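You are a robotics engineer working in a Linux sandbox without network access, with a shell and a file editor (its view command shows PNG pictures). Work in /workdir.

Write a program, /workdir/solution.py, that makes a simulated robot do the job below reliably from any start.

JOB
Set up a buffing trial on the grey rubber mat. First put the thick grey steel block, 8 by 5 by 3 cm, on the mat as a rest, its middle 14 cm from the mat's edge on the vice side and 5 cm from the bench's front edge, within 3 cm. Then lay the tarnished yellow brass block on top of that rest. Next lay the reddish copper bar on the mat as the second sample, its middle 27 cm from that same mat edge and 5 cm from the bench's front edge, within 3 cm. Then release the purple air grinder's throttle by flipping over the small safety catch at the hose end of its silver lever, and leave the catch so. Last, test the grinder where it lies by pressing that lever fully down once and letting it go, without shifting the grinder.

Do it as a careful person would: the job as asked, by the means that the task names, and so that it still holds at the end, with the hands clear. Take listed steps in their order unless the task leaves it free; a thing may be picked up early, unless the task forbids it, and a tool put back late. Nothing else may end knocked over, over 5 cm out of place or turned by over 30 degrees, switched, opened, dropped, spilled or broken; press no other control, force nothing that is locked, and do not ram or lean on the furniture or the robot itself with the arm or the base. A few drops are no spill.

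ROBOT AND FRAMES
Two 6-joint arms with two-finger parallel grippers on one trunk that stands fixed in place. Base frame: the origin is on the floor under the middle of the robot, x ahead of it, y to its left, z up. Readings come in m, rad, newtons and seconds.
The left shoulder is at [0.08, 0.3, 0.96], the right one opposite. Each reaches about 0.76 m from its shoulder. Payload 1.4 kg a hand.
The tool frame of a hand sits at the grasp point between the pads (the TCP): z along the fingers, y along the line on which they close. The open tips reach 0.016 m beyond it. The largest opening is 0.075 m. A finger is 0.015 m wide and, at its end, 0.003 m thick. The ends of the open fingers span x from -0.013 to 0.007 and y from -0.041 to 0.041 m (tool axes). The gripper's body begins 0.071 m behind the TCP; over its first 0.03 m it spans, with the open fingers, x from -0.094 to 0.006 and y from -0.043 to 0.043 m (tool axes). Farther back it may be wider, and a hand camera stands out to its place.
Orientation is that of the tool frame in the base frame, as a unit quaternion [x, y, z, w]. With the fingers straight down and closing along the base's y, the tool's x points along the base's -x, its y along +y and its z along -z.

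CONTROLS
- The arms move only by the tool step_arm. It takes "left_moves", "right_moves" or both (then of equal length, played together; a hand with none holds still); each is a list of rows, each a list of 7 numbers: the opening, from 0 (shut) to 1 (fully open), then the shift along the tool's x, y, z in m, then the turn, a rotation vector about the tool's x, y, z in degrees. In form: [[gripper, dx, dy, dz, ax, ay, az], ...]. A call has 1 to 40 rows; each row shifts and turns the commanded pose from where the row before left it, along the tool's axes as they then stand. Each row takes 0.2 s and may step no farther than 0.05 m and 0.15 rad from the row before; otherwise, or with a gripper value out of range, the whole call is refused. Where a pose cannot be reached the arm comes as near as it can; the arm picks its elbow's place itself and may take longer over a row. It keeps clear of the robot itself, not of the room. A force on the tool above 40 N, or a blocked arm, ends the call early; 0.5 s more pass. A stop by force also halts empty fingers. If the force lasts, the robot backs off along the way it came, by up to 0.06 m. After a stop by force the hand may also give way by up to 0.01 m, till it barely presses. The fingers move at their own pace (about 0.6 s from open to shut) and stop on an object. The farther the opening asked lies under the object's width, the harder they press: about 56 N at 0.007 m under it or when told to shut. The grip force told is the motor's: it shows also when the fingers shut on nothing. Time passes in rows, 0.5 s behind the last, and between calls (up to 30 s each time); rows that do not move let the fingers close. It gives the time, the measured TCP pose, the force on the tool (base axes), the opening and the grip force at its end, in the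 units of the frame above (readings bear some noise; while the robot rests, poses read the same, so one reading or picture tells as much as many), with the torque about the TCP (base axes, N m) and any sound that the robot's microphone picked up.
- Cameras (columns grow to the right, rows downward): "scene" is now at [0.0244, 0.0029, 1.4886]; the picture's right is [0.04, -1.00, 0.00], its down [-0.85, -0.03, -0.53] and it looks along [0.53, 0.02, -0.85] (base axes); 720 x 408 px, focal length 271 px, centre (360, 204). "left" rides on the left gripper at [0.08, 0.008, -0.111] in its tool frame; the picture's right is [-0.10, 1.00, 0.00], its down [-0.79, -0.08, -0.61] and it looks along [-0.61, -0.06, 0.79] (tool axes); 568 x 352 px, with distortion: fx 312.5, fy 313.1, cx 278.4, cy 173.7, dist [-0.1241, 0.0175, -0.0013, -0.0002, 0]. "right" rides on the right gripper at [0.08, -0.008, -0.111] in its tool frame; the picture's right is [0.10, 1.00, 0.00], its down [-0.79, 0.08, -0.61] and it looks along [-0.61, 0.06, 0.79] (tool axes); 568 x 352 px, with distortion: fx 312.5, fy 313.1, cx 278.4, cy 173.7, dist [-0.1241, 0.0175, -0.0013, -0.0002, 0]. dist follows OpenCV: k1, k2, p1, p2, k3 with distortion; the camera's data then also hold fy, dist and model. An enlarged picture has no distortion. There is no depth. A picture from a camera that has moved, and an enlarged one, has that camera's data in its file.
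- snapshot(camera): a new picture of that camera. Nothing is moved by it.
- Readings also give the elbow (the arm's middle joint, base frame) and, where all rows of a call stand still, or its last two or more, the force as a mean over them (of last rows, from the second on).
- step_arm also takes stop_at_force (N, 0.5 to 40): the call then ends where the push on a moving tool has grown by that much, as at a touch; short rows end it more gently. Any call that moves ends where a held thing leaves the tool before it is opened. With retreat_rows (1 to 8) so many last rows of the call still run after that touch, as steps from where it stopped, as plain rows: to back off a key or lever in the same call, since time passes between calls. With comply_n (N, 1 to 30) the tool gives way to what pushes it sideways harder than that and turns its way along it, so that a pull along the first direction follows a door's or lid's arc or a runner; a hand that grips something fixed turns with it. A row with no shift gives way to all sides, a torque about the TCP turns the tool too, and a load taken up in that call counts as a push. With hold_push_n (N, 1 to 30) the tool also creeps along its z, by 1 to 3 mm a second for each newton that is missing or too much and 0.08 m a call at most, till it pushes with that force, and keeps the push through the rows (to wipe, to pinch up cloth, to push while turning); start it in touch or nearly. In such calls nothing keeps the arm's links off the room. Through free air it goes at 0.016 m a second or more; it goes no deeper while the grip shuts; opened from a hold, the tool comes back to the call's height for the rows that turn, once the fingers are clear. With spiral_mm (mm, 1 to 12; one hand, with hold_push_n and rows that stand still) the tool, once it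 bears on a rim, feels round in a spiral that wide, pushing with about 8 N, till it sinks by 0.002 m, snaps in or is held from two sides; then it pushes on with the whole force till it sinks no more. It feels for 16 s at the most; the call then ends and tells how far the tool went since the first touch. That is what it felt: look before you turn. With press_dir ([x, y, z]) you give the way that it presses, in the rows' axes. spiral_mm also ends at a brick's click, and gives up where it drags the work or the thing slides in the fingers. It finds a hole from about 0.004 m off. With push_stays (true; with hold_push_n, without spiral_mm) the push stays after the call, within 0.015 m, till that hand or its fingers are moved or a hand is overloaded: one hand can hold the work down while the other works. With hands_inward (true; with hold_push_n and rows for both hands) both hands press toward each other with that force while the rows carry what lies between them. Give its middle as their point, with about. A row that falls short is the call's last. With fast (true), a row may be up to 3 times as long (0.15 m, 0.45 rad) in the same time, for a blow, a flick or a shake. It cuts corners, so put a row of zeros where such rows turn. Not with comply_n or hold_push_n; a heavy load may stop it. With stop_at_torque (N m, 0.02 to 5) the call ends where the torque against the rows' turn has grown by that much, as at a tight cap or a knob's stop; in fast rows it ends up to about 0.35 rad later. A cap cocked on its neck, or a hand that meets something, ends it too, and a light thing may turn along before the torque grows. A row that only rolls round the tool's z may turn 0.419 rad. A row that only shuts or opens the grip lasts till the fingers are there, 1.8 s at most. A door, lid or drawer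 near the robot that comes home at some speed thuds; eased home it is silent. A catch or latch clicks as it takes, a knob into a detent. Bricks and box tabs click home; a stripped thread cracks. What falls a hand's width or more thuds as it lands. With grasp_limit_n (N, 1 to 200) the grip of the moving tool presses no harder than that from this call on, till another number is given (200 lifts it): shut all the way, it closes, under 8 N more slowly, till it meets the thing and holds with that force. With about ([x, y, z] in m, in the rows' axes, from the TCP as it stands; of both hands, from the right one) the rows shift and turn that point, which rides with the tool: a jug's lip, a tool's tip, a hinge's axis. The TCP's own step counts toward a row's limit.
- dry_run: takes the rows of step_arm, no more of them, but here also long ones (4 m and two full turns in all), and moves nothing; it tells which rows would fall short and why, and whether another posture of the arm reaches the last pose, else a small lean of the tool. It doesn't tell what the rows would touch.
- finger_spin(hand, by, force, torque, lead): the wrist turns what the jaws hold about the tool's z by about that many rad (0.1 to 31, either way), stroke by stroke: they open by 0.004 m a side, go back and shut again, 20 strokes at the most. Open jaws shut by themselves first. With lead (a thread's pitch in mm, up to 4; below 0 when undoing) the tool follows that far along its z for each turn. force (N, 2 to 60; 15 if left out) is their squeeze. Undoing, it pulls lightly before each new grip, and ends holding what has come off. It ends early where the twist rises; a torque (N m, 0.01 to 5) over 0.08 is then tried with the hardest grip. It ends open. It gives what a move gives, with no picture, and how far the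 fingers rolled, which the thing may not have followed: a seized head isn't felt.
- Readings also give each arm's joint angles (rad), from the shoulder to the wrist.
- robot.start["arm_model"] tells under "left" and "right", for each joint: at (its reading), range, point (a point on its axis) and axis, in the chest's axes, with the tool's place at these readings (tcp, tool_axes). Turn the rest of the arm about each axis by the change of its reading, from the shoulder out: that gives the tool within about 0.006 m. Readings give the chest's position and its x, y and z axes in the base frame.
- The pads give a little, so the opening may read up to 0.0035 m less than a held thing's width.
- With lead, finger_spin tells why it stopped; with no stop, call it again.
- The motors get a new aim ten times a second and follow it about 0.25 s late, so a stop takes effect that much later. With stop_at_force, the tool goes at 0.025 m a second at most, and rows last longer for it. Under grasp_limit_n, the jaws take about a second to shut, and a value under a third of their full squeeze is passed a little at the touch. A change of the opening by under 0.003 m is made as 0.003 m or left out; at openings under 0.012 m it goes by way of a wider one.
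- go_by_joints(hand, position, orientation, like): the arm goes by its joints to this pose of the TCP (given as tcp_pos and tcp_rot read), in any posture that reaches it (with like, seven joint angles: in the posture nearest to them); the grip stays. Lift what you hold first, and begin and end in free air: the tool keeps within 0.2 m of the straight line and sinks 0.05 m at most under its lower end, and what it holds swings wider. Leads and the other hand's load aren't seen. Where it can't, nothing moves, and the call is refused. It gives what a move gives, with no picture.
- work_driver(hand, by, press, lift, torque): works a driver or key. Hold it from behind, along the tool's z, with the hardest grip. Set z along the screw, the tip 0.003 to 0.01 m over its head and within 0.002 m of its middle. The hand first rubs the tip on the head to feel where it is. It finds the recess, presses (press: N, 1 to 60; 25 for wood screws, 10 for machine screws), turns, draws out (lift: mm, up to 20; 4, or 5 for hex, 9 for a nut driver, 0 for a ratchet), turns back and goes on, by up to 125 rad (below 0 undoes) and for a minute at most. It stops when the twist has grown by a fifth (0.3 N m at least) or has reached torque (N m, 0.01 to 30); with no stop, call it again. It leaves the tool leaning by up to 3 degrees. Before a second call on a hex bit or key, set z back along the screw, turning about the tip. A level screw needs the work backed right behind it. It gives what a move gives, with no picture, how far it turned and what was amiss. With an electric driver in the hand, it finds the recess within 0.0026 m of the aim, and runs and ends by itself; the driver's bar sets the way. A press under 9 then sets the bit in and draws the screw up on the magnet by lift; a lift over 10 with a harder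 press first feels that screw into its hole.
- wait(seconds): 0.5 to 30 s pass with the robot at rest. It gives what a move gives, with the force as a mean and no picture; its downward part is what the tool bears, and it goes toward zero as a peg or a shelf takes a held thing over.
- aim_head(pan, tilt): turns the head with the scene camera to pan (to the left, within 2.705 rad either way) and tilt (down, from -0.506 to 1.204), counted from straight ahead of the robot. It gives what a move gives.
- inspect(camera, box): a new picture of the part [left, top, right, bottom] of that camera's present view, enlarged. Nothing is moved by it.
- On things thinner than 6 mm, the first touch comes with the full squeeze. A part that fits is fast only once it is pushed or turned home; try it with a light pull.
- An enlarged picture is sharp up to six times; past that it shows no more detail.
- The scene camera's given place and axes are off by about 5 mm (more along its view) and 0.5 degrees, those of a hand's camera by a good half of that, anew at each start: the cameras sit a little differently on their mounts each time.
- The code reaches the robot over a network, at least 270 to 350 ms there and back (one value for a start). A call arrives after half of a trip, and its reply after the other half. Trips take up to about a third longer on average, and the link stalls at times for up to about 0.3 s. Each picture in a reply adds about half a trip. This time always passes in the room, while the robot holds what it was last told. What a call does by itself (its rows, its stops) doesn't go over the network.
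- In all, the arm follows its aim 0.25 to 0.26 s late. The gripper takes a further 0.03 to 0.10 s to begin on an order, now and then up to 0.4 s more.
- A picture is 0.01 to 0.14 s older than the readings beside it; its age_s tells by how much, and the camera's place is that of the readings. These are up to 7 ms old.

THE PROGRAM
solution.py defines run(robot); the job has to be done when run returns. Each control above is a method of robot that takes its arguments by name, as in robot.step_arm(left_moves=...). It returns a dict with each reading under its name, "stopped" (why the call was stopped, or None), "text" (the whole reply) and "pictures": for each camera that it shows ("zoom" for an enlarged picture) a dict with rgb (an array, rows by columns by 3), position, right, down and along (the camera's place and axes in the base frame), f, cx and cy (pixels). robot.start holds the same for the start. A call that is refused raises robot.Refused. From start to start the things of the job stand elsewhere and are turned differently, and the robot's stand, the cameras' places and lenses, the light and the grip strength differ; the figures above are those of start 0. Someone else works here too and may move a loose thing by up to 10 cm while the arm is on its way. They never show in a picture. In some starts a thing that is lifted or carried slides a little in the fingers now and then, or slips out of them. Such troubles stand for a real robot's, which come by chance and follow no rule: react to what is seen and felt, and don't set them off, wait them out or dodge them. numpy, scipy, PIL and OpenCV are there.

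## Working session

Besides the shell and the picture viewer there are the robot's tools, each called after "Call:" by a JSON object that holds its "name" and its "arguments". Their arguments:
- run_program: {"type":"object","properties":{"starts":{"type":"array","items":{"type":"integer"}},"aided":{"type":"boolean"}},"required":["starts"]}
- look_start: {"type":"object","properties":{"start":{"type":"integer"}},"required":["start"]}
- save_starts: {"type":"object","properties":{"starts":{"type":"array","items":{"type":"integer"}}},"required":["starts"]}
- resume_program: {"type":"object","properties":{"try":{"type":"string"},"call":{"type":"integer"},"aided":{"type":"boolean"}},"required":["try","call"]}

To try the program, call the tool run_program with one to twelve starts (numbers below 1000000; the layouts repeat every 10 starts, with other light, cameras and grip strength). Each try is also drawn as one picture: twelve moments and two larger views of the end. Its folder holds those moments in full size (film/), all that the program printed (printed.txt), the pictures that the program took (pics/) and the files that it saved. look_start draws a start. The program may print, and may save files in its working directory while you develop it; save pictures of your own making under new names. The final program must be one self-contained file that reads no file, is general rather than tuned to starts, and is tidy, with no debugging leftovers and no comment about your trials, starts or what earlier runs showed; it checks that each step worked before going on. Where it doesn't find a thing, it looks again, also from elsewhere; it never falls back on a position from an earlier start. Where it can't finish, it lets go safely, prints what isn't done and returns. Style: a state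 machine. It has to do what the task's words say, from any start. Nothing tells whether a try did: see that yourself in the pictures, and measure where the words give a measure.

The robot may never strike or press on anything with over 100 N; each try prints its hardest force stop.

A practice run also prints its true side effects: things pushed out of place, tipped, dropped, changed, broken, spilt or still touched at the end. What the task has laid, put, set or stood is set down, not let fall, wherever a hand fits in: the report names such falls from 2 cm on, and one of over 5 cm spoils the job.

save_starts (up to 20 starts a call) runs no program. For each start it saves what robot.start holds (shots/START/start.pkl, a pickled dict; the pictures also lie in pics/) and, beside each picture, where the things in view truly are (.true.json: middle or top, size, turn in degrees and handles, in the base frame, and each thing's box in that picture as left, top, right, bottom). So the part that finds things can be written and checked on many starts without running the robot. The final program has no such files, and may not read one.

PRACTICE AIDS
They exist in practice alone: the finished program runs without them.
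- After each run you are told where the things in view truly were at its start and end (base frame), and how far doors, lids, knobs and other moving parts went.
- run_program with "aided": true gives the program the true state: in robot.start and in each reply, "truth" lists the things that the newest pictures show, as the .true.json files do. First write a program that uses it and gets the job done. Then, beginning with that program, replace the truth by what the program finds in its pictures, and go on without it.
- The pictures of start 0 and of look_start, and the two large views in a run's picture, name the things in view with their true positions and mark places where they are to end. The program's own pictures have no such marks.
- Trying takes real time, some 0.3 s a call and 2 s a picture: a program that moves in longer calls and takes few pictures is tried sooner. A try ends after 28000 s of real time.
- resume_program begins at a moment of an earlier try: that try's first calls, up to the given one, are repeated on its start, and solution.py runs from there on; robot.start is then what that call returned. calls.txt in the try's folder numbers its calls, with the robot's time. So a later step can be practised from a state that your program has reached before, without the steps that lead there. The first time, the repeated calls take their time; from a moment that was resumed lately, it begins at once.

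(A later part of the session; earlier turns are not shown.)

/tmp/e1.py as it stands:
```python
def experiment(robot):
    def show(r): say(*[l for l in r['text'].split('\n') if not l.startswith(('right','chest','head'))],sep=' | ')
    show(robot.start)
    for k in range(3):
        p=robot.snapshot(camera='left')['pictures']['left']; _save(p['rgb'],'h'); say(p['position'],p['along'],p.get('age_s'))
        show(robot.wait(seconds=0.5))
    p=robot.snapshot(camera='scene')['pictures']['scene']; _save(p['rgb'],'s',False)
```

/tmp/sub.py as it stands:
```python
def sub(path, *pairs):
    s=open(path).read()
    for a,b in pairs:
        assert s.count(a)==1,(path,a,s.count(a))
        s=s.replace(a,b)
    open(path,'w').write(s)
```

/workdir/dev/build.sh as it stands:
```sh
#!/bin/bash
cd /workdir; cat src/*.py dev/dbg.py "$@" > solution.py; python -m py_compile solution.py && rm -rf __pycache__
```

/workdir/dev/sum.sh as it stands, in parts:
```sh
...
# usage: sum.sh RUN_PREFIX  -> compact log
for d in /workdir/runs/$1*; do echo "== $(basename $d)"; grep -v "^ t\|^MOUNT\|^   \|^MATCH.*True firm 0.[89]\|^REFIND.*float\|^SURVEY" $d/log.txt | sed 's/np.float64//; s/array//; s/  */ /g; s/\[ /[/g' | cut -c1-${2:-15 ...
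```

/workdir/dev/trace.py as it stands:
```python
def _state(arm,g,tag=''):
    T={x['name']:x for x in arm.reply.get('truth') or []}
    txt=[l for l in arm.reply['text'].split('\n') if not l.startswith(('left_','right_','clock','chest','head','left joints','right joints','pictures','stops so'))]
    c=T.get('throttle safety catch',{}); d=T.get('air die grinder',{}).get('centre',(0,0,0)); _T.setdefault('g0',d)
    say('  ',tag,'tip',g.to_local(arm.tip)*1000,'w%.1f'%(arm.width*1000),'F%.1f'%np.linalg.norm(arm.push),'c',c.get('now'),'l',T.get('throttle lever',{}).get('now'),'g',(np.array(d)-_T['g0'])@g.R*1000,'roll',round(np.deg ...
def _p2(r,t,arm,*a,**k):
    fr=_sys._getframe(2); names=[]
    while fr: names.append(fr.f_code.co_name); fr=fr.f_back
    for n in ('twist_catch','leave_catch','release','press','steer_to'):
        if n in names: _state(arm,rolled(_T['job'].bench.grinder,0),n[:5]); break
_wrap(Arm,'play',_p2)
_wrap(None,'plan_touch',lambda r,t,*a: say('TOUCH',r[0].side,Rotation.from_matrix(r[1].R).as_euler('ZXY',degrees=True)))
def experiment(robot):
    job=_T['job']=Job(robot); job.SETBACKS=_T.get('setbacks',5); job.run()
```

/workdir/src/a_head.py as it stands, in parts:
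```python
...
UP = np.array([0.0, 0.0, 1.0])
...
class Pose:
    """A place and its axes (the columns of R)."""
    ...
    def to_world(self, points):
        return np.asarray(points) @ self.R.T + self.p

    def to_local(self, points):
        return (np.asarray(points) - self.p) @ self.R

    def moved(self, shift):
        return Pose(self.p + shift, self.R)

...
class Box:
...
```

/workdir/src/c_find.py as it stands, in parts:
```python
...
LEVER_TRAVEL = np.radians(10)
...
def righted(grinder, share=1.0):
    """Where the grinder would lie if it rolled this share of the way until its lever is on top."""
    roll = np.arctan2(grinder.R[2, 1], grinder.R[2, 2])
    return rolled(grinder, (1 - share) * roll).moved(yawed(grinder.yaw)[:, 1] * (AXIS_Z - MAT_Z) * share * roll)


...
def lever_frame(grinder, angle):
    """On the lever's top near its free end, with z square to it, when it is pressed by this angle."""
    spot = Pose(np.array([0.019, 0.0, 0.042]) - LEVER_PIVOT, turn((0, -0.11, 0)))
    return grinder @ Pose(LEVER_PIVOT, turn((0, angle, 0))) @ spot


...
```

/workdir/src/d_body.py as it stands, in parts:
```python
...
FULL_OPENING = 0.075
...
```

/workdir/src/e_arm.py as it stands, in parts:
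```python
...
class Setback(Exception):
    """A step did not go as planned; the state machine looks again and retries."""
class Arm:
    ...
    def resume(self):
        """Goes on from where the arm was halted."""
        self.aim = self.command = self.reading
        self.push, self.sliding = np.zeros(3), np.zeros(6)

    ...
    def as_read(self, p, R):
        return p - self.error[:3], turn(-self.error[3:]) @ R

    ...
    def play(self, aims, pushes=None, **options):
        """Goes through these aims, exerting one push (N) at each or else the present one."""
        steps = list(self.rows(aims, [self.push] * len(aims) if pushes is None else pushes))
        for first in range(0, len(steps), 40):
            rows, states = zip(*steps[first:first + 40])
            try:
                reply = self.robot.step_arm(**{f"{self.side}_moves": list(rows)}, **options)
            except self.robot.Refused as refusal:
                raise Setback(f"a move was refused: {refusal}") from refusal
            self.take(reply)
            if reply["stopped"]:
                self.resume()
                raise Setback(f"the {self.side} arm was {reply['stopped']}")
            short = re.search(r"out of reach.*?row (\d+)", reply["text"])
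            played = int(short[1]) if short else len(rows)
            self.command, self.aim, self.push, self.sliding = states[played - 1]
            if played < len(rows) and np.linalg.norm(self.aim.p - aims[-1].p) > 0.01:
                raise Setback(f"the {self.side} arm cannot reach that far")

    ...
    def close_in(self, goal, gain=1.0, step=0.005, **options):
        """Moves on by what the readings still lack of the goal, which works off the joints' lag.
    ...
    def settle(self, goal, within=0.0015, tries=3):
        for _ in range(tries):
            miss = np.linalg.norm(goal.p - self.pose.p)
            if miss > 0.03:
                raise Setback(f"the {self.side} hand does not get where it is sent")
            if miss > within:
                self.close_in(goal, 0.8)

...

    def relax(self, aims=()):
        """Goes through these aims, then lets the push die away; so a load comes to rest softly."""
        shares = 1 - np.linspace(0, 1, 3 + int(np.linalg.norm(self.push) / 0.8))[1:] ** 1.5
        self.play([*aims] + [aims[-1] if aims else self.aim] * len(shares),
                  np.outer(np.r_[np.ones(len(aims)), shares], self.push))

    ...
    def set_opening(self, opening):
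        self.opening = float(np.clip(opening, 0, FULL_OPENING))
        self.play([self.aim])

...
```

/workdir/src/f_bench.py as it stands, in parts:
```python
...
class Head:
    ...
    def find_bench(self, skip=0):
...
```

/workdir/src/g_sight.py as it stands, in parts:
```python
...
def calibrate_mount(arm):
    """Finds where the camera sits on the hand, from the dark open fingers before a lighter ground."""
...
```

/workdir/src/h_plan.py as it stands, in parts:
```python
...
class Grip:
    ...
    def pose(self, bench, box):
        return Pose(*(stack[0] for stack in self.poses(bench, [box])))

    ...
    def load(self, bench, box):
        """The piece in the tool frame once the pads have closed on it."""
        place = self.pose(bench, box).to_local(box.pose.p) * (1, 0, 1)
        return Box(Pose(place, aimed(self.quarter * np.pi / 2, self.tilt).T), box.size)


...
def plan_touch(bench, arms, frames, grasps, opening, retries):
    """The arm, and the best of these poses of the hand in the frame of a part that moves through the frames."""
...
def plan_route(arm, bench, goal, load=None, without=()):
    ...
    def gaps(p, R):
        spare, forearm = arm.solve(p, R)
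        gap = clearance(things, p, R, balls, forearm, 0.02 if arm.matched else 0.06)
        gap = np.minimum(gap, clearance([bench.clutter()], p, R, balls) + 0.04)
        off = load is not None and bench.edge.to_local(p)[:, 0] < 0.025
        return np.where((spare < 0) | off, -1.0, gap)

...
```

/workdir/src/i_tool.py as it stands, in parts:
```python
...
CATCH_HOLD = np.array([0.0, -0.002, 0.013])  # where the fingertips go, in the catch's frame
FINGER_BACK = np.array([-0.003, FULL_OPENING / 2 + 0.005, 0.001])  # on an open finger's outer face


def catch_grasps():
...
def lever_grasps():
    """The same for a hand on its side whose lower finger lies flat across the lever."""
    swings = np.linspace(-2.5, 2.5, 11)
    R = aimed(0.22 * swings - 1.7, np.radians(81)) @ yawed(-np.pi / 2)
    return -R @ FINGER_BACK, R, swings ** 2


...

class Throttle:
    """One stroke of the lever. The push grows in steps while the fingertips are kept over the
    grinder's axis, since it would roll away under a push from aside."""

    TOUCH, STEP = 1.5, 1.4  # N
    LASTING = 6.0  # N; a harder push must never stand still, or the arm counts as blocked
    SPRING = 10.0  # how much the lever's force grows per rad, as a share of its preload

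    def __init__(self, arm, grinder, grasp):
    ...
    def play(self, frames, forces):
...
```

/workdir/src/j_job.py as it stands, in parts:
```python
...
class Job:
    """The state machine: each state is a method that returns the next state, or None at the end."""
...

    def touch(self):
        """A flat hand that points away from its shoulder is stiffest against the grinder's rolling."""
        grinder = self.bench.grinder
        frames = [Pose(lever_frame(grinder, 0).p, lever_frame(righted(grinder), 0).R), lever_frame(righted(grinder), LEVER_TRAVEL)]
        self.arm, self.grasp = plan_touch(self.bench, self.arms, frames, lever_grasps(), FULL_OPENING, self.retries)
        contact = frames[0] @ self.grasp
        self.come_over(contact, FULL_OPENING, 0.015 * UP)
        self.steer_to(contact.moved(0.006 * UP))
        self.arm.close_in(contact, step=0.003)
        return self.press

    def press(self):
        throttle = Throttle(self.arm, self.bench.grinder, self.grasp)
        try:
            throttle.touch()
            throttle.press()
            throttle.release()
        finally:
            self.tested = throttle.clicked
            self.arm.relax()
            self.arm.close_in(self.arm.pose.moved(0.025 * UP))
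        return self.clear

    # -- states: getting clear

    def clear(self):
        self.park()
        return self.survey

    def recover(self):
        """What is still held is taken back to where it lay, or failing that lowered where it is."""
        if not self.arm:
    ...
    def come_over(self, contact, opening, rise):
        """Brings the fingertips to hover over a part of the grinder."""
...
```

```bash
cd /workdir && PYTHONPATH=/tmp python - <<'E'
from sub import sub
sub('dev/trace.py',("g.to_local(arm.tip)*1000","g.to_local(arm.tip if tag in('twist','leave') or arm.width<0.05 else arm.pose.to_world(FINGER_BACK))*1000"),
("'F%.1f'%np.linalg.norm(arm.push),","'F%.1f'%np.linalg.norm(arm.push),np.array(arm.reply[arm.side+'_ft_force']),"))
E
cat > dev/resume.py <<'E'
def _resumed(robot,k):
    s=_pk.load(open(f'/workdir/shots/{k}/start.pkl','rb'))
    robot.start.setdefault('arm_model',s['arm_model']); robot.start['pictures']=s['pictures']
    job=_T['job']=Job(robot); job.SETBACKS=_T.get('setbacks',3)
    def begin():
        for arm in job.arms: calibrate_mount(arm)
        return job.survey
    job.begin=begin
    return job
E
echo 'def experiment(robot): _resumed(robot,5).run()' > /tmp/e1.py; dev/build.sh dev/trace.py dev/resume.py /tmp/e1.py
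```

```text
(no output)
```

Call:
{"name": "resume_program", "arguments": {"try": "031_start5", "call": 225, "aided": true}}

```text
start 5: the program ran to its end; ended at 852 s after 178 calls; force stops 0; side effects: none; picture: runs/032_start5/film.png
truly, at the start (base frame, m): rough steel block middle [0.54, 0.121, 0.895], turned -142.0 degrees; rubber bench mat top [0.575, -0.26, 0.888], turned -90.0 degrees; tarnished brass block middle [0.645, 0.107, 0.89], turned -25.0 degrees; tarnished copper bar middle [0.578, 0.218, 0.888], turned 0.0 degrees; throttle safety catch middle [0.643, -0.137, 0.948], turned to -0.0 degrees (shut 0.0, open 65.0); throttle lever middle [0.651, -0.099, 0.942], turned to -0.0 degrees (shut 0.0, open 10.0); vice handle middle [0.374, 0.338, 0.933], turned to -39.4 degrees (shut 0.0, open 360.0); vice tommy bar middle [0.371, 0.38, 0.882], slid to -0.0 (shut 0.0, open 0.132); lamp power switch middle [0.479, -0.1, 0.767], turned to 14.0 degrees (shut -14.0, open 14.0); air hose coupler middle [0.63, -0.197, 0.908], turned -12.0 degrees; coupler locking sleeve middle [0.634, -0.176, 0.908], slid to -0.0 (shut 0.0, open 0.005); vice jaw middle [0.468, 0.338, 0.955], slid to -0.0004 (shut -0.036, open 0.07); aluminium workpiece middle [0.48, 0.335, 1.023], turned -90.0 degrees; rubber bench mat middle [0.731, -0.344, 0.884], turned -91.0 degrees; air die grinder middle [0.652, -0.093, 0.912], turned -12.0 degrees; grinder spindle middle [0.681, 0.036, 0.909], turned to 0.0 degrees (shut 0.0, open 360.0)
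truly, at the end (base frame, m): rough steel block middle [0.551, -0.12, 0.903], turned -105.0 degrees; rubber bench mat top [0.575, -0.26, 0.888], turned -90.0 degrees; tarnished brass block middle [0.559, -0.12, 0.928], turned 66.0 degrees; tarnished copper bar middle [0.547, -0.253, 0.896], turned 60.0 degrees; throttle safety catch middle [0.648, -0.125, 0.944], turned to 63.8 degrees (shut 0.0, open 65.0); throttle lever middle [0.652, -0.099, 0.943], turned to -0.0 degrees (shut 0.0, open 10.0); vice handle middle [0.374, 0.338, 0.933], turned to -39.4 degrees (shut 0.0, open 360.0); vice tommy bar middle [0.371, 0.38, 0.882], slid to -0.0 (shut 0.0, open 0.132); aluminium workpiece middle [0.48, 0.335, 1.023], turned -90.0 degrees; vice jaw middle [0.468, 0.338, 0.955], slid to -0.0004 (shut -0.036, open 0.07)
truly, parts that move: throttle safety catch turns from 0 (shut) to 65 (open) degrees: -0 at the start, -0 to 64.2 on the way, 63.8 at the end; throttle lever turns from 0 (shut) to 10 (open) degrees: -0 at the start, -0 to -0 on the way, -0 at the end; vice handle turns from 0 (shut) to 360 (open) degrees: -39.4 at the start, -39.4 to -39.4 on the way, -39.4 at the end; vice tommy bar slides from 0 (shut) to 132 (open) mm: -0 at the start, -0 to -0 on the way, -0 at the end; lamp power switch turns from -14 (shut) to 14 (open) degrees: 14 at the start, 14 to 14 on the way, 14 at the end; coupler locking sleeve slides from 0 (shut) to 5 (open) mm: -0 at the start, -0 to -0 on the way, -0 at the end; vice jaw slides from -36 (shut) to 70 (open) mm: -0.4 at the start, -0.4 to -0.4 on the way, -0.4 at the end; grinder spindle turns from 0 (shut) to 360 (open) degrees: 0 at the start, 0 to 0 on the way, 0 at the end
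choose: no safe way was found to move the steel
reach: the steel is no longer where it was
choose: no safe way was found to move the steel
Not done: steel, brass, lever
```

```bash
cd /workdir && sed 's/np.float64//; s/array//; s/  */ /g; s/\[ /[/g' runs/032_start5/log.txt | grep -v "^ t" | cut -c1-220 | head -40
```

```text
MOUNT d01 left False [0. 0. 0.]
MOUNT d02 right False [0. 0. 0.]
 confirm steel 0.68 [0. 0.2 -0. ]
 confirm steel 0.63 [-0. -0.2 0. ]
 confirm steel 0.53 [-0.7 -0.5 0. ]
 confirm steel 0.62 [-0. 0.1 0. ]
 confirm steel 0.68 [0.7 -0.2 -0. ]
 confirm steel 0.68 [0. 0.3 0. ]
 confirm steel 0.73 [-1.4 0.2 0. ]
 confirm steel 0.68 [0.9 -0.9 -0. ]
 confirm steel 0.58 [8.5 -1.1 0. ]
 confirm brass 0.67 [-0.1 1.4 0. ]
 confirm brass 0.67 [-1.3 2.1 0. ]
 confirm brass 0.67 [-1.4 1. 0. ]
 confirm brass 0.61 [-0.5 0.6 0. ]
 confirm brass 0.61 [-1.9 1.2 0. ]
 confirm brass 0.62 [-2.6 1.4 0. ]
 confirm brass 0.5 [1.9 1.7 0. ]
 confirm brass 0.47 [-0.6 1.8 -0. ]
 confirm brass 0.54 [-0.5 0.6 0. ]
 confirm copper 0.99 [-0.7 -0. 0. ]
SURVEY d03 71s edge [500.2 19.6 880. ] 0.7 vice [-0.9 324.1 -0. ] grinder (([160.6, -89.7, 29. ]), '80 roll 0 lean 47') steel[315.3 -117.4 48. ]-6 copper[50.2 -269.6 16. ]61
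MATCH d04 True firm 0.92 err [-6.8 7.1 0.4][1.6 -0.5 0.5] 1.8s
MATCH d05 True firm 0.90 err [2.9 -3.2 -1.9][-1.3 1.8 1.5] 1.5s
PRINT choose: no safe way was found to move the steel
 confirm steel 0.71 [-2.8 0.4 -0. ]
 confirm steel 0.68 [0.1 -0.3 -0. ]
 confirm steel 0.62 [-1.3 -0.8 -0. ]
 confirm steel 0.44 [-2.4 3.2 0. ]
 confirm steel 0.7 [1. 0. -0.]
 confirm steel 0.66 [-1.3 0.5 0. ]
 confirm steel 0.67 [-1.1 0.5 -0. ]
 confirm steel 0.71 [-5. 0.7 0. ]
 confirm steel 0.71 [1.3 -0.8 -0. ]
 confirm steel 0.59 [9. -1.5 0. ]
 confirm brass 0.25 [0.1 -4. -0. ]
 confirm brass 0.41 [-0.3 1.7 -0. ]
 confirm brass 0.4 [-1.6 2.3 -0. ]
 confirm brass 0.41 [-1.6 1. -0. ]
 confirm brass 0.42 [-0.3 1.5 -0. ]
```

```bash
cd /workdir && cat > dev/resume.py <<'E'
def _resumed(robot,k,src=None,lean=None):
    s=_pk.load(open(f'/workdir/shots/{k%20}/start.pkl','rb'))
    robot.start.setdefault('arm_model',s['arm_model']); robot.start['pictures']=s['pictures']
    job=_T['job']=Job(robot); job.SETBACKS=_T.get('setbacks',2)
    def begin():
        for arm in job.arms: arm.set_opening(FULL_OPENING); calibrate_mount(arm)
        job.bench=job.head.find_bench()
        if src:
            b=[m for t,m in _pk.load(open(f'/workdir/runs/{src}/log.pkl','rb')) if t=='match'][-1]['bench']
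            job.bench.pieces={n:Box(Pose(*x[0]),x[1]) for n,x in b['pieces'].items()}
        return job.survey
    job.begin=begin
    return job
E
echo 'def experiment(robot): _resumed(robot,5,"031_start5").run()' > /tmp/e1.py; dev/build.sh dev/trace.py dev/resume.py /tmp/e1.py; cat > dev/lg.sh <<'E'
#!/bin/bash
sed 's/np.float64//; s/array//; s/  */ /g; s/\[ /[/g; s/stopped in row/STOP/; s/(the readings.*//; s/; the commanded.*//' /workdir/runs/$1/log.txt | cut -c1-${2:-170}
E
chmod +x dev/lg.sh
```

```text
(no output)
```

Call:
{"name": "resume_program", "arguments": {"try": "031_start5", "call": 225, "aided": true}}

```text
start 5: the program ran to its end; ended at 610 s after 66 calls; force stops 0; side effects: none; picture: runs/033_start5/film.png
truly, at the start (base frame, m): rough steel block middle [0.54, 0.121, 0.895], turned -142.0 degrees; rubber bench mat top [0.575, -0.26, 0.888], turned -90.0 degrees; tarnished brass block middle [0.645, 0.107, 0.89], turned -25.0 degrees; tarnished copper bar middle [0.578, 0.218, 0.888], turned 0.0 degrees; throttle safety catch middle [0.643, -0.137, 0.948], turned to -0.0 degrees (shut 0.0, open 65.0); throttle lever middle [0.651, -0.099, 0.942], turned to -0.0 degrees (shut 0.0, open 10.0); vice handle middle [0.374, 0.338, 0.933], turned to -39.4 degrees (shut 0.0, open 360.0); vice tommy bar middle [0.371, 0.38, 0.882], slid to -0.0 (shut 0.0, open 0.132); lamp power switch middle [0.479, -0.1, 0.767], turned to 14.0 degrees (shut -14.0, open 14.0); air hose coupler middle [0.63, -0.197, 0.908], turned -12.0 degrees; coupler locking sleeve middle [0.634, -0.176, 0.908], slid to -0.0 (shut 0.0, open 0.005); vice jaw middle [0.468, 0.338, 0.955], slid to -0.0004 (shut -0.036, open 0.07); aluminium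 workpiece middle [0.48, 0.335, 1.023], turned -90.0 degrees; rubber bench mat middle [0.731, -0.344, 0.884], turned -91.0 degrees; air die grinder middle [0.652, -0.093, 0.912], turned -12.0 degrees; grinder spindle middle [0.681, 0.036, 0.909], turned to 0.0 degrees (shut 0.0, open 360.0)
truly, at the end (base frame, m): rough steel block middle [0.551, -0.12, 0.903], turned -105.0 degrees; rubber bench mat top [0.575, -0.26, 0.888], turned -90.0 degrees; tarnished brass block middle [0.559, -0.12, 0.928], turned 66.0 degrees; tarnished copper bar middle [0.547, -0.253, 0.896], turned 60.0 degrees; throttle safety catch middle [0.647, -0.125, 0.944], turned to 64.2 degrees (shut 0.0, open 65.0); throttle lever middle [0.651, -0.099, 0.943], turned to -0.0 degrees (shut 0.0, open 10.0); vice handle middle [0.374, 0.338, 0.933], turned to -39.4 degrees (shut 0.0, open 360.0); vice tommy bar middle [0.371, 0.38, 0.882], slid to -0.0 (shut 0.0, open 0.132); aluminium workpiece middle [0.48, 0.335, 1.023], turned -90.0 degrees; vice jaw middle [0.468, 0.338, 0.955], slid to -0.0004 (shut -0.036, open 0.07)
truly, parts that move: throttle safety catch turns from 0 (shut) to 65 (open) degrees: -0 at the start, -0 to 64.2 on the way, 64.2 at the end; throttle lever turns from 0 (shut) to 10 (open) degrees: -0 at the start, -0 to -0 on the way, -0 at the end; vice handle turns from 0 (shut) to 360 (open) degrees: -39.4 at the start, -39.4 to -39.4 on the way, -39.4 at the end; vice tommy bar slides from 0 (shut) to 132 (open) mm: -0 at the start, -0 to -0 on the way, -0 at the end; lamp power switch turns from -14 (shut) to 14 (open) degrees: 14 at the start, 14 to 14 on the way, 14 at the end; coupler locking sleeve slides from 0 (shut) to 5 (open) mm: -0 at the start, -0 to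 -0 on the way, -0 at the end; vice jaw slides from -36 (shut) to 70 (open) mm: -0.4 at the start, -0.4 to -0.4 on the way, -0.4 at the end; grinder spindle turns from 0 (shut) to 360 (open) degrees: 0 at the start, 0 to 0 on the way, 0 at the end
press: the left arm was stopped in row 2 (left hand): the arm was blocked (hand on something outside); the commanded pose is now the measured one
touch: the left arm cannot reach that far
Not done: lever
```

```bash
cd /workdir && dev/lg.sh 033_start5 | grep -v "^ confirm" | head -48; ls runs/033_start5
```

```text
 t509.1 l set_opening<begin n1 p[193.5 489.8 1062.8] lag[0.2 -0.2 -0.3][0. 0. -0.2] w75.0 
MOUNT d01 left True [-0.2 1.9 -0.6]
 t512.7 r set_opening<begin n1 p[192.5 -490.7 1057.8] lag[0.3 -0.4 -0.1][0.3 0.1 -0.2] w75.0 
MOUNT d02 right True [-5.3 -3.1 0.6]
SURVEY d03 10s edge [499.9 19.7 880. ] 0.7 vice [-0.9 323.9 -0. ] grinder (([161. , -89.7, 29. ]), '80 roll 0 lean 47') brass[62.6 -133.9 48. ]68 steel[53.4 -134.3 23. ]7
TOUCH left [-7.4 -81. 180. ]
 t524.4 l set_opening<look_out n1 p[193.6 489.3 1062.1] lag[0.3 -0.7 -1. ][-0.1 0.1 -0.2] w75.0 
 t531.1 l follow<travel n24 p[515. -65. 996.4] lag[-5. -2. -1.9][-0.1 0. -0.3] w75.0 
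MATCH d04 True firm 0.91 err [-1.1 7.6 -2.6][1.8 -0.2 -0.2] 2.1s
 t537.3 l set_opening<come_over n1 p[513.5 -59. 993.8] lag[-5.4 -3.6 -1.9][-0.2 0. -0.3] w75.0 
 t541.1 l follow<travel n14 p[651.1 -58.5 1017.4] lag[-3.8 -4. -2.6][0.1 0.4 -0.2] w75.0 
 t542.9 l close_in<come_over n5 p[668.4 -58.5 1009.9] lag[-4.5 -3.9 -0.2][-0.2 0.3 -0.2] w75.0 
MATCH d05 True firm 0.91 err [-1.3 2.4 -2.8][2.1 -0.6 -0.2] 1.2s
 t547.5 l close_in<settle n1 p[670.1 -60. 1008.9] lag[-3.3 -4.2 1. ][-0. -0. -0.2] w75.0 
 t548.7 l close_in<settle n1 p[669.7 -59.8 1006.8] lag[-2.8 -5.2 0. ][-0. 0.3 -0.1] w75.0 
 t550.3 l close_in<settle n1 p[668.8 -58.2 1004.5] lag[-3.2 -4.6 -2.8][-0.2 0.5 -0.4] w75.0 
MATCH d06 True firm 0.90 err [-1.7 2.2 -4.1][2.5 -0.9 -0.1] 1.0s
 t554.7 l close_in<steer_to n1 p[668.1 -57.1 1001.5] lag[-4. -3.1 -0.4][-0.4 -0.1 -0.4] w75.0 
 steer tip [20.3 0.6 51. ] w75.0 F0.0 [-1.3 0.5 -0.5] c 63.8 l -0.0 g [0. 0. 0.] roll -1
MATCH d07 True firm 0.91 err [-1.4 2.6 -3.3][2.5 -1. -0.1] 1.2s
 t559.3 l close_in<steer_to n1 p[670.3 -58.8 997.7] lag[-2.5 -3.9 -2.6][0.1 0.5 -0.2] w75.0 
 steer tip [19.2 -1.1 47.4] w75.0 F0.0 [-5.3 3.5 0.8] c 63.8 l -0.0 g [0. 0. 0.] roll -1
MATCH d08 True firm 0.91 err [-2.4 5.5 -2.3][2.1 -1.3 0. ] 1.0s
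 t563.4 l close_in<steer_to n1 p[668.4 -58.1 998.4] lag[-3.1 -4.1 -2.7][-0.1 0.5 -0.3] w75.0 
 steer tip [19.2 0.5 47.9] w75.0 F0.0 [-5. 3.1 1.1] c 63.8 l -0.0 g [0. 0. 0.] roll -1
MATCH d09 True firm 0.91 err [-2. 8.4 -2.2][1.6 -1.6 0.2] 1.0s
 t567.7 l close_in<steer_to n1 p[669.9 -56.8 999.9] lag[-2.2 -3. -1.3][-0.1 0.4 -0.2] w75.0 
 steer tip [20.8 -0.8 49.4] w75.0 F0.0 [-5.1 3.4 -0.1] c 63.8 l -0.0 g [0. 0. 0.] roll -1
MATCH d10 True firm 0.87 err [-0.9 6.2 -2.9][2. -1.6 -0.1] 1.1s
 t572.1 l close_in<steer_to n1 p[669. -59.9 996.9] lag[-2.7 -4.4 -3. ][-0.3 0.1 -0.1] w75.0 
 steer tip [17.6 -0.6 46.4] w75.0 F0.0 [6.3 -2.5 -0.7] c 63.8 l -0.0 g [0. 0. 0.] roll -1
 t573.8 l close_in<touch n2 p[668.5 -59.4 994.8] lag[-3.2 -5.2 -0.6][-0.5 -0.2 -0.1] w75.0 
 t575.8 l play<touch n6 p[668.1 -60.4 994.6] lag[-0.7 -1.8 0.9][-0.3 -0.5 0.3] w74.9 
 press tip [16.8 -0. 44.1] w74.9 F1.5 [0.1 1. 3. ] c 63.9 l -0.0 g [0. 0. 0.] roll -1
 t577.4 l play<stroke n2 p[668.1 -60.2 995.5] lag[-0.8 -1.2 -1.6][-0.5 -0.4 0.5] w74.7 
 press tip [16.7 -0. 44.9] w74.7 F2.9 [0.9 0.9 2.3] c 64.0 l -0.0 g [0. 0. 0.] roll -1
 t578.6 l play<stroke n2 p[667.4 -60. 995.9] lag[-1.4 -0.9 -2.3][-0.1 0.1 0.5] w74.6 
 press tip [16.9 0.9 45.4] w74.6 F4.3 [7.5 -3. 2.9] c 64.1 l -0.0 g [-0.2 1. 0. ] roll -1
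 t580.3 l play<stroke n2 p[669.2 -59.4 999.7] lag[0.1 -0.5 5. ][-0.8 -0.5 0.8] w75.0 STOP 2 (left hand): the arm was blocked (hand on something outside)
 press tip [17.6 -0.9 49.1] w75.0 F0.0 [0.4 0. 1. ] c 64.1 l -0.0 g [-0.2 1. 0. ] roll -1 STOP 2 (left hand): the arm was blocked (hand on something outside)
 t581.5 l relax<press n2 p[669. -59.3 997.7] lag[-0.2 0.1 -2. ][0.1 0.4 -0.1] w75.0 stops so far: 1 
 press tip [17.7 -0.4 47.1] w75.0 F0.0 [0. -0.2 0.2] c 64.1 l -0.0 g [-0.2 1. 0. ] roll -1
 t583.3 l close_in<press n5 p[668.4 -59.1 1014.5] lag[-0.8 0.3 -10.2][0.9 1.5 -0.2] w75.0 stops so far: 1 
 press tip [18.3 1.1 64.1] w75.0 F0.0 [-1.7 1.1 -2.5] c 64.2 l -0.0 g [-0.2 1. 0. ] roll -2
PRINT press: the left arm was STOP 2 (left hand): the arm was blocked (hand on something outside)
 t584.5 l relax<recover n2 p[668.7 -58.6 1014.4] lag[-0.5 0.8 -10.3][0.9 1.5 -0.2] w75.0 stops so far: 1 
 t592.5 l follow<travel n27 p[193.8 497.4 1071. ] lag[2.8 2.8 13.8][1.2 1.6 0.1] w75.0 stops so far: 1 
SURVEY d11 8s edge [499.9 19.7 880. ] 0.7 vice [-0.9 323.9 -0. ] grinder (([160.7, -89.7, 29. ]), '80 roll -1 lean 47') brass[62.7 -133.9 48. ]68 steel[53.3 -134.9 23. ]7
calls.txt
d01_mount.png
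d02_mount.png
d03_survey.png
d04_match.png
d05_match.png
d06_match.png
d07_match.png
d08_match.png
d09_match.png
d10_match.png
d11_survey.png
d12_survey.png
film
film.png
log.pkl
log.txt
pics
printed.txt
solution.py
```

```bash
cd /workdir && dev/lg.sh 033_start5 300 | grep -v "^ confirm" | tail -n +49; python - <<'E'
from PIL import Image
import glob
ims=[Image.open(f'/workdir/runs/033_start5/{n}') for n in ('d04_match.png','d10_match.png')]
W=sum(i.width for i in ims); M=Image.new('RGB',(W,max(i.height for i in ims))); x=0
for i in ims: M.paste(i,(x,0)); x+=i.width
M.save('/tmp/a.png')
E
```

```text
TOUCH left [-1.1 -81. 180. ]
 t597.9 l set_opening<look_out n1 p[193.7 497.7 1071.1] lag[2.7 3.1 13.9][1.2 1.6 0.1] w75.0 stops so far: 1 
 t601.7 l follow<travel n24 p[317.2 263.3 1046.5] lag[-171.7 331.9 45.3][-8.5 34.5 63. ] w75.0 left hand out of reach, approached as far as the arm can: row 10 (row 10: joint 4 at its end (1 is at the shoulder); short by 0.01 m and 0.0 rad) stops so far: 1 
PRINT touch: the left arm cannot reach that far
 t602.9 l relax<recover n2 p[317.2 263.3 1046.5] lag[-2.6 8.7 7.4][0.7 1.2 -0.3] w75.0 stops so far: 1 
 t606.1 l follow<travel n10 p[188.9 503.8 1069.3] lag[-2.1 9.2 12.1][1. 1.2 -0.3] w75.0 stops so far: 1 
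SURVEY d12 10s edge [499.9 19.7 880. ] 0.7 vice [-0.9 323.9 -0. ] grinder (([160.5, -89.6, 29. ]), '80 roll -1 lean 48') brass[62.7 -133.9 48. ]68 steel[53.3 -134.5 23. ]75 copper[50.5 -269.6 16. ]61
PRINT Not done: lever
```

View /tmp/a.png

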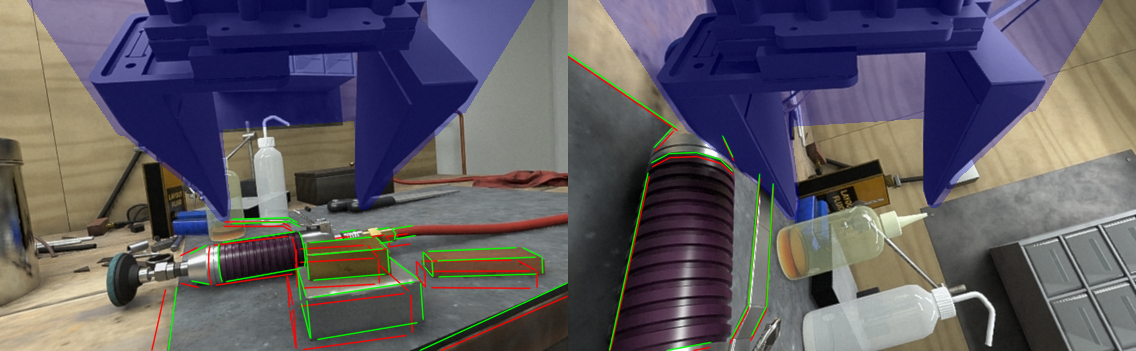

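```bash
cd /workdir && python - <<'E'
import re
p='src/i_tool.py'; s=open(p).read()
s=s[:s.index('class Throttle:')]+'''def level_frames(grinder, shares):
    """Frames on the lever while it rolls these shares of the way to the top; they do not roll along."""
    return [Pose(lever_frame(righted(grinder, share), 0).p, lever_frame(righted(grinder), 0).R) for share in shares]


def feel_lever(arm, grinder, grasp):
    """Lays the finger on the lever and rolls that to the top; gives the grinder's pose as felt."""
    poses = [frame @ grasp for frame in level_frames(grinder, np.r_[0, 0, 0, np.linspace(0, 1, 4)])]
    arm.bear_down(poses, TOUCH * np.minimum(np.arange(1, 8) / 3, 1))
    miss = arm.pose.p - poses[-1].p
    if np.abs(miss).max() > 0.008:
        raise Setback("the finger did not meet the lever")
    return righted(grinder).moved(miss)


def stroke_lever(arm, grinder, grasp, peak):
    """Presses the lever and lets it up again, in one call: an arm left pressing counts as blocked."""
    rising = np.linspace(TOUCH, peak, 16)
    forces = np.r_[rising[1:], rising[::-1], TOUCH / 2, 0, 0]
    angles = np.interp(forces, (0.2 * peak, 0.6 * peak), (0, LEVER_TRAVEL))
    arm.bear_down([lever_frame(grinder, angle) @ grasp for angle in angles], forces)

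'''
s=s.replace("# on an open finger's outer face\n","# on an open finger's outer face\nTOUCH = 2.0  # N, too little to move the lever\n")
s=s.replace('''    """The same for a hand on its side whose lower finger lies flat across the lever."""''','''    """The same for the lever: the hand lies on its side, with the lower finger flat across it.
    Under a mere fingertip the grinder would roll away."""''')
open(p,'w').write(s)
E
PYTHONPATH=/tmp python - <<'E'
from sub import sub
sub('src/e_arm.py',
('''    def relax(self, aims=()):''','''    def bear_down(self, poses, forces):
        """Goes through true poses, pressing down with one force (N) at each."""
        self.play([Pose(*self.as_read(pose.p, pose.R)) for pose in poses], np.outer(forces, -UP))

    def relax(self, aims=()):'''))
s=open('src/j_job.py').read()
a=s.index('    def touch(self):'); b=s.index('    # -- states: getting clear')
s=s[:a]+'''    def touch(self):
        grinder = self.bench.grinder
        frames = level_frames(grinder, [0]) + [lever_frame(righted(grinder), LEVER_TRAVEL)]
        self.arm, self.grasp = plan_touch(self.bench, self.arms, frames, lever_grasps(), FULL_OPENING, self.retries)
        contact = frames[0] @ self.grasp
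        self.come_over(contact, FULL_OPENING, 0.015 * UP)
        self.arm.close_in(contact, step=0.004)
        return self.press

    def press(self):
        """The lever's click tells that it went down; a stiff one is given a harder push."""
        arm = self.arm
        try:
            for peak in (23, 32):
                stroke_lever(arm, feel_lever(arm, self.bench.grinder, self.grasp), self.grasp, peak)
                if arm.clicked:
                    return self.clear
            raise Setback("the lever did not click")
        finally:
            self.tested = arm.clicked
            arm.relax()
            arm.close_in(arm.pose.moved(0.025 * UP))

'''+s[b:]
open('src/j_job.py','w').write(s)
sub('src/h_plan.py',
('''        off = load is not None and bench.edge.to_local(p)[:, 0] < 0.025
        return np.where((spare < 0) | off, -1.0, gap)''','''        off = load is not None and bench.edge.to_local(p)[:, 0] < 0.025
        return np.where((spare < 0) | off, -1.0, np.minimum(gap, 0.002 + 2 * spare))'''))
sub('dev/trace.py',("'release','press','steer_to'","'press','touch','steer_to'"))
E
dev/build.sh dev/trace.py dev/resume.py /tmp/e1.py
```

```text
(no output)
```

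Call:
{"name": "resume_program", "arguments": {"try": "031_start5", "call": 225, "aided": true}}

```text
start 5: the program ran to its end; ended at 574 s after 39 calls; force stops 0; side effects: none; picture: runs/034_start5/film.png
truly, at the start (base frame, m): rough steel block middle [0.54, 0.121, 0.895], turned -142.0 degrees; rubber bench mat top [0.575, -0.26, 0.888], turned -90.0 degrees; tarnished brass block middle [0.645, 0.107, 0.89], turned -25.0 degrees; tarnished copper bar middle [0.578, 0.218, 0.888], turned 0.0 degrees; throttle safety catch middle [0.643, -0.137, 0.948], turned to -0.0 degrees (shut 0.0, open 65.0); throttle lever middle [0.651, -0.099, 0.942], turned to -0.0 degrees (shut 0.0, open 10.0); vice handle middle [0.374, 0.338, 0.933], turned to -39.4 degrees (shut 0.0, open 360.0); vice tommy bar middle [0.371, 0.38, 0.882], slid to -0.0 (shut 0.0, open 0.132); lamp power switch middle [0.479, -0.1, 0.767], turned to 14.0 degrees (shut -14.0, open 14.0); air hose coupler middle [0.63, -0.197, 0.908], turned -12.0 degrees; coupler locking sleeve middle [0.634, -0.176, 0.908], slid to -0.0 (shut 0.0, open 0.005); vice jaw middle [0.468, 0.338, 0.955], slid to -0.0004 (shut -0.036, open 0.07); aluminium workpiece middle [0.48, 0.335, 1.023], turned -90.0 degrees; rubber bench mat middle [0.731, -0.344, 0.884], turned -91.0 degrees; air die grinder middle [0.652, -0.093, 0.912], turned -12.0 degrees; grinder spindle middle [0.681, 0.036, 0.909], turned to 0.0 degrees (shut 0.0, open 360.0)
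truly, at the end (base frame, m): rough steel block middle [0.551, -0.12, 0.903], turned -105.0 degrees; rubber bench mat top [0.575, -0.26, 0.888], turned -90.0 degrees; tarnished brass block middle [0.559, -0.12, 0.928], turned 66.0 degrees; tarnished copper bar middle [0.547, -0.253, 0.896], turned 60.0 degrees; throttle safety catch middle [0.626, -0.121, 0.941], turned to 64.3 degrees (shut 0.0, open 65.0); throttle lever middle [0.631, -0.095, 0.94], turned to -0.0 degrees (shut 0.0, open 10.0); vice handle middle [0.374, 0.338, 0.933], turned to -39.4 degrees (shut 0.0, open 360.0); vice tommy bar middle [0.371, 0.38, 0.882], slid to -0.0 (shut 0.0, open 0.132); aluminium workpiece middle [0.48, 0.335, 1.023], turned -90.0 degrees; vice jaw middle [0.468, 0.338, 0.955], slid to -0.0004 (shut -0.036, open 0.07)
truly, parts that move: throttle safety catch turns from 0 (shut) to 65 (open) degrees: -0 at the start, -0 to 64.3 on the way, 64.3 at the end; throttle lever turns from 0 (shut) to 10 (open) degrees: -0 at the start, -0 to 0.3 on the way, -0 at the end; vice handle turns from 0 (shut) to 360 (open) degrees: -39.4 at the start, -39.4 to -39.4 on the way, -39.4 at the end; vice tommy bar slides from 0 (shut) to 132 (open) mm: -0 at the start, -0 to -0 on the way, -0 at the end; lamp power switch turns from -14 (shut) to 14 (open) degrees: 14 at the start, 14 to 14 on the way, 14 at the end; coupler locking sleeve slides from 0 (shut) to 5 (open) mm: -0 at the start, -0 to -0 on the way, -0 at the end; vice jaw slides from -36 (shut) to 70 (open) mm: -0.4 at the start, -0.4 to -0.4 on the way, -0.4 at the end; grinder spindle turns from 0 (shut) to 360 (open) degrees: 0 at the start, 0 to 7896 on the way, 7896 at the end
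press: the left arm was stopped in row 16 (left hand): the arm was blocked (hand on something outside); the commanded pose is now the measured one
All done.
```

```bash
cd /workdir && dev/lg.sh 034_start5 200 | grep -v "^ confirm" | tail -n +12
```

```text
 t535.5 l set_opening<come_over n1 p[513.4 -57.9 994.1] lag[-5.2 -3. -1.4][-0.2 0.1 -0.2] w75.0 
 touch tip [27. 140.4 87.8] w75.0 F0.0 [-4.4 5.2 -2. ] c 63.8 l -0.0 g [17.2 -660.5 913. ] roll -1
 t539.4 l follow<travel n14 p[650.5 -58.2 1018.1] lag[-4.3 -3.7 -1.9][-0. 0.2 0. ] w75.0 
 touch tip [16.2 18.3 67.7] w75.0 F0.0 [-8. 4.2 -0.1] c 63.8 l -0.0 g [17.2 -660.5 913. ] roll -1
 t541.2 l close_in<come_over n5 p[668.7 -58.6 1009.8] lag[-4.6 -3.8 0.5][-0.2 0. 0. ] w75.0 
 touch tip [18.8 -0. 59.3] w75.0 F0.0 [-6.2 3.5 0.5] c 63.8 l -0.0 g [17.2 -660.5 913. ] roll -1
MATCH d05 True firm 0.89 err [-1.1 2.6 -3.4][2.1 -0.6 -0.1] 1.4s
 t546.0 l close_in<settle n1 p[670. -60.2 1005.6] lag[-3.6 -4.2 -1.6][0.1 0.6 -0.3] w75.0 
 touch tip [17.7 -1.1 55.3] w75.0 F0.0 [5.3 -4.3 -0.4] c 63.8 l -0.0 g [17.2 -660.5 913. ] roll -1
 t547.6 l close_in<settle n1 p[669.2 -58.7 1005.9] lag[-3.6 -4.1 -2.8][-0.3 0.2 -0.3] w75.0 
 touch tip [18.7 -0.6 55.4] w75.0 F0.0 [6.1 -4. -0.5] c 63.8 l -0.0 g [17.2 -660.5 913. ] roll -1
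 t549.2 l close_in<settle n1 p[669.2 -58.4 1005.4] lag[-3.6 -3.9 -4.5][-0.2 0.5 -0.2] w75.0 
 touch tip [19.2 -0.1 55. ] w75.0 F0.0 [-0.2 0. -2. ] c 63.8 l -0.0 g [17.2 -660.5 913. ] roll -1
 t550.9 l close_in<touch n4 p[668.1 -58.6 998.7] lag[-4.5 -4. 1.8][-0.6 0.1 -0.3] w75.0 
 touch tip [18.6 0.4 48.2] w75.0 F0.0 [-1.3 0.9 1.7] c 63.8 l -0.0 g [17.2 -660.5 913. ] roll -1
 t553.1 l bear_down<feel_lever n7 p[666.7 -61.4 994.5] lag[-2.2 -2.8 0.4][-0.3 0. 0. ] w74.9 
 press tip [15.5 1.5 43.9] w74.9 F2.0 [-0.3 0.6 3.7] c 63.9 l -0.0 g [17.2 -660.5 913. ] roll 0
 t557.1 l bear_down<stroke_lever n34 p[664.3 -54.3 995.5] lag[-2.4 7.1 1.1][-13.5 -2.3 -0.2] w74.9 STOP 16 (left hand): the arm was blocked (hand on something outside)
 press tip [12.9 1.9 44. ] w74.9 F0.0 [-7.2 6.3 5.1] c 64.1 l 0.3 g [17.9 -658.4 913. ] roll -5 heard: click, thud STOP 16 (left hand): the arm was blocked (hand on something outside)
 t558.3 l relax<press n2 p[669.9 -54.6 997.7] lag[5.6 -0.3 2.2][0.1 0.2 0.3] w74.6 stops so far: 1 
 press tip [13.6 -3.6 46.2] w74.6 F0.0 [-0.8 -0.5 1.1] c 64.1 l -0.0 g [17.1 -659.5 913. ] roll -1
 t560.3 l close_in<press n6 p[671. -56.5 997.1] lag[6.7 -2.2 -23.4][3. 4.5 0.2] w74.9 stops so far: 1 
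 press tip [13.5 -1.4 45.9] w74.9 F0.0 [-1.2 0.9 -0.8] c 64.2 l -0.0 g [16.9 -658.5 913. ] roll -3
PRINT press: the left arm was STOP 16 (left hand): the arm was blocked (hand on something outside)
 t561.5 l relax<recover n2 p[671. -56.6 997.2] lag[6.7 -2.3 -23.3][3.1 4.5 0.1] w74.9 stops so far: 1 
 t570.0 l follow<travel n29 p[190.7 488.3 1081. ] lag[-0.1 -2.7 24.3][1.7 2.2 0. ] w75.0 stops so far: 1 
SURVEY d06 8s edge [499.9 19.7 880. ] 0.7 vice [-0.9 323.9 -0. ] grinder (([152.6, -88.2, 29. ]), '80 roll -24 lean 49') brass[63.1 -134. 48. ]68 steel[53.2 -135. 23. ]76 copper[50.6 -269.5 16. ]61
PRINT All done.
```

```bash
cd /workdir && PYTHONPATH=/tmp python - <<'E'
from sub import sub
sub('src/i_tool.py',('np.r_[rising[1:], rising[::-1], TOUCH / 2, 0, 0]','np.r_[rising[1:], rising[-2::-1], TOUCH / 2, 0, 0]'))
sub('src/j_job.py',('''            arm.relax()
            arm.close_in(arm.pose.moved(0.025 * UP))
''','''            arm.relax()
            arm.settle(arm.pose.moved(0.028 * UP), 0.008, 4)
'''))
sub('src/e_arm.py',('''            if reply["stopped"]:
                self.resume()
''','''            if reply["stopped"]:
                self.resume()
'''))
sub('dev/trace.py',("d=T.get('air die grinder',{}).get('centre',(0,0,0)); _T.setdefault('g0',d)","d=T.get('air die grinder',{}).get('centre'); d and _T.setdefault('g0',d); d=d or (0,0,0)"),
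("(np.array(d)-_T['g0'])@g.R*1000","(np.array(d)-_T.get('g0',d))@g.R*1000"),("'press','touch','steer_to'","'press','steer_to'"))
E
dev/build.sh dev/trace.py dev/resume.py /tmp/e1.py
```

```text
(no output)
```

Call:
{"name": "resume_program", "arguments": {"try": "031_start5", "call": 225, "aided": true}}

```text
start 5: the program ran to its end; ended at 579 s after 41 calls; force stops 0; side effects: none; picture: runs/035_start5/film.png
truly, at the start (base frame, m): rough steel block middle [0.54, 0.121, 0.895], turned -142.0 degrees; rubber bench mat top [0.575, -0.26, 0.888], turned -90.0 degrees; tarnished brass block middle [0.645, 0.107, 0.89], turned -25.0 degrees; tarnished copper bar middle [0.578, 0.218, 0.888], turned 0.0 degrees; throttle safety catch middle [0.643, -0.137, 0.948], turned to -0.0 degrees (shut 0.0, open 65.0); throttle lever middle [0.651, -0.099, 0.942], turned to -0.0 degrees (shut 0.0, open 10.0); vice handle middle [0.374, 0.338, 0.933], turned to -39.4 degrees (shut 0.0, open 360.0); vice tommy bar middle [0.371, 0.38, 0.882], slid to -0.0 (shut 0.0, open 0.132); lamp power switch middle [0.479, -0.1, 0.767], turned to 14.0 degrees (shut -14.0, open 14.0); air hose coupler middle [0.63, -0.197, 0.908], turned -12.0 degrees; coupler locking sleeve middle [0.634, -0.176, 0.908], slid to -0.0 (shut 0.0, open 0.005); vice jaw middle [0.468, 0.338, 0.955], slid to -0.0004 (shut -0.036, open 0.07); aluminium workpiece middle [0.48, 0.335, 1.023], turned -90.0 degrees; rubber bench mat middle [0.731, -0.344, 0.884], turned -91.0 degrees; air die grinder middle [0.652, -0.093, 0.912], turned -12.0 degrees; grinder spindle middle [0.681, 0.036, 0.909], turned to 0.0 degrees (shut 0.0, open 360.0)
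truly, at the end (base frame, m): rough steel block middle [0.551, -0.12, 0.903], turned -105.0 degrees; rubber bench mat top [0.575, -0.26, 0.888], turned -90.0 degrees; tarnished brass block middle [0.559, -0.12, 0.928], turned 66.0 degrees; tarnished copper bar middle [0.547, -0.253, 0.896], turned 60.0 degrees; throttle safety catch middle [0.646, -0.124, 0.944], turned to 64.2 degrees (shut 0.0, open 65.0); throttle lever middle [0.65, -0.099, 0.943], turned to -0.0 degrees (shut 0.0, open 10.0); vice handle middle [0.374, 0.338, 0.933], turned to -39.4 degrees (shut 0.0, open 360.0); vice tommy bar middle [0.371, 0.38, 0.882], slid to -0.0 (shut 0.0, open 0.132); aluminium workpiece middle [0.48, 0.335, 1.023], turned -90.0 degrees; vice jaw middle [0.468, 0.338, 0.955], slid to -0.0004 (shut -0.036, open 0.07)
truly, parts that move: throttle safety catch turns from 0 (shut) to 65 (open) degrees: -0 at the start, -0 to 64.2 on the way, 64.2 at the end; throttle lever turns from 0 (shut) to 10 (open) degrees: -0 at the start, -0 to -0 on the way, -0 at the end; vice handle turns from 0 (shut) to 360 (open) degrees: -39.4 at the start, -39.4 to -39.4 on the way, -39.4 at the end; vice tommy bar slides from 0 (shut) to 132 (open) mm: -0 at the start, -0 to -0 on the way, -0 at the end; lamp power switch turns from -14 (shut) to 14 (open) degrees: 14 at the start, 14 to 14 on the way, 14 at the end; coupler locking sleeve slides from 0 (shut) to 5 (open) mm: -0 at the start, -0 to -0 on the way, -0 at the end; vice jaw slides from -36 (shut) to 70 (open) mm: -0.4 at the start, -0.4 to -0.4 on the way, -0.4 at the end; grinder spindle turns from 0 (shut) to 360 (open) degrees: 0 at the start, 0 to 7434.4 on the way, 7434.4 at the end
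press: the left arm was stopped in row 16 (left hand): the arm was blocked (hand on something outside); the commanded pose is now the measured one
All done.
```

```bash
cd /workdir && dev/lg.sh 035_start5 200 | grep -v "^ confirm" | tail -n 13; echo 'def experiment(robot): _resumed(robot,3,"031_start3").run()' > /tmp/e1.py; dev/build.sh dev/trace.py dev/resume.py /tmp/e1.py
```

```text
 t559.9 l close_in<settle n5 p[670.2 -58.1 997. ] lag[5.8 -2.6 -21.4][3.1 4. -0. ] w74.9 stops so far: 1 
 press tip [11.8 -1.3 45.7] w74.9 F0.0 [0.3 0.4 -0.4] c 64.2 l -0.0 g [-0.2 1. 0. ] roll -2
 t561.7 l close_in<settle n5 p[671.2 -56.3 999. ] lag[7.3 -2.6 -42.4][5.4 7. -0. ] w75.0 stops so far: 1 
 press tip [13.8 -2.1 47.7] w75.0 F0.0 [2.3 -2.2 -2.2] c 64.2 l -0.0 g [-0.2 1. 0. ] roll -2
 t563.5 l close_in<settle n5 p[672.3 -57.5 1015.4] lag[9.7 -4.1 -47.3][5.8 7.6 0. ] w75.0 stops so far: 1 
 press tip [11.7 -5.4 63.9] w75.0 F0.0 [0.5 0.1 -2.9] c 64.2 l -0.0 g [-0.2 1. 0. ] roll -2
 t565.1 l close_in<settle n2 p[671.5 -57. 1027.3] lag[11. -4.9 -43.7][5.6 6.9 0.2] w75.0 stops so far: 1 
 press tip [11.6 -6. 75.8] w75.0 F0.0 [7.1 -3.9 -1. ] c 64.2 l -0.0 g [-0.2 1. 0. ] roll -2
PRINT press: the left arm was STOP 16 (left hand): the arm was blocked (hand on something outside)
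 t566.3 l relax<recover n2 p[671.5 -57. 1027.2] lag[11. -4.9 -43.8][5.6 6.9 0.2] w75.0 stops so far: 1 
 t574.5 l follow<travel n28 p[186.9 490.1 1057.9] lag[-3.9 -0.9 1.4][-0.6 -0.4 0. ] w75.0 stops so far: 1 
SURVEY d06 12s edge [499.9 19.7 880. ] 0.7 vice [-0.9 323.9 -0. ] grinder (([160.2, -89.5, 29. ]), '80 roll -2 lean 48') brass[62.8 -134. 48. ]68 steel[53.3 -135.1 23. ]75 copper[50.6 -269.7 16. ]61
PRINT All done.
```

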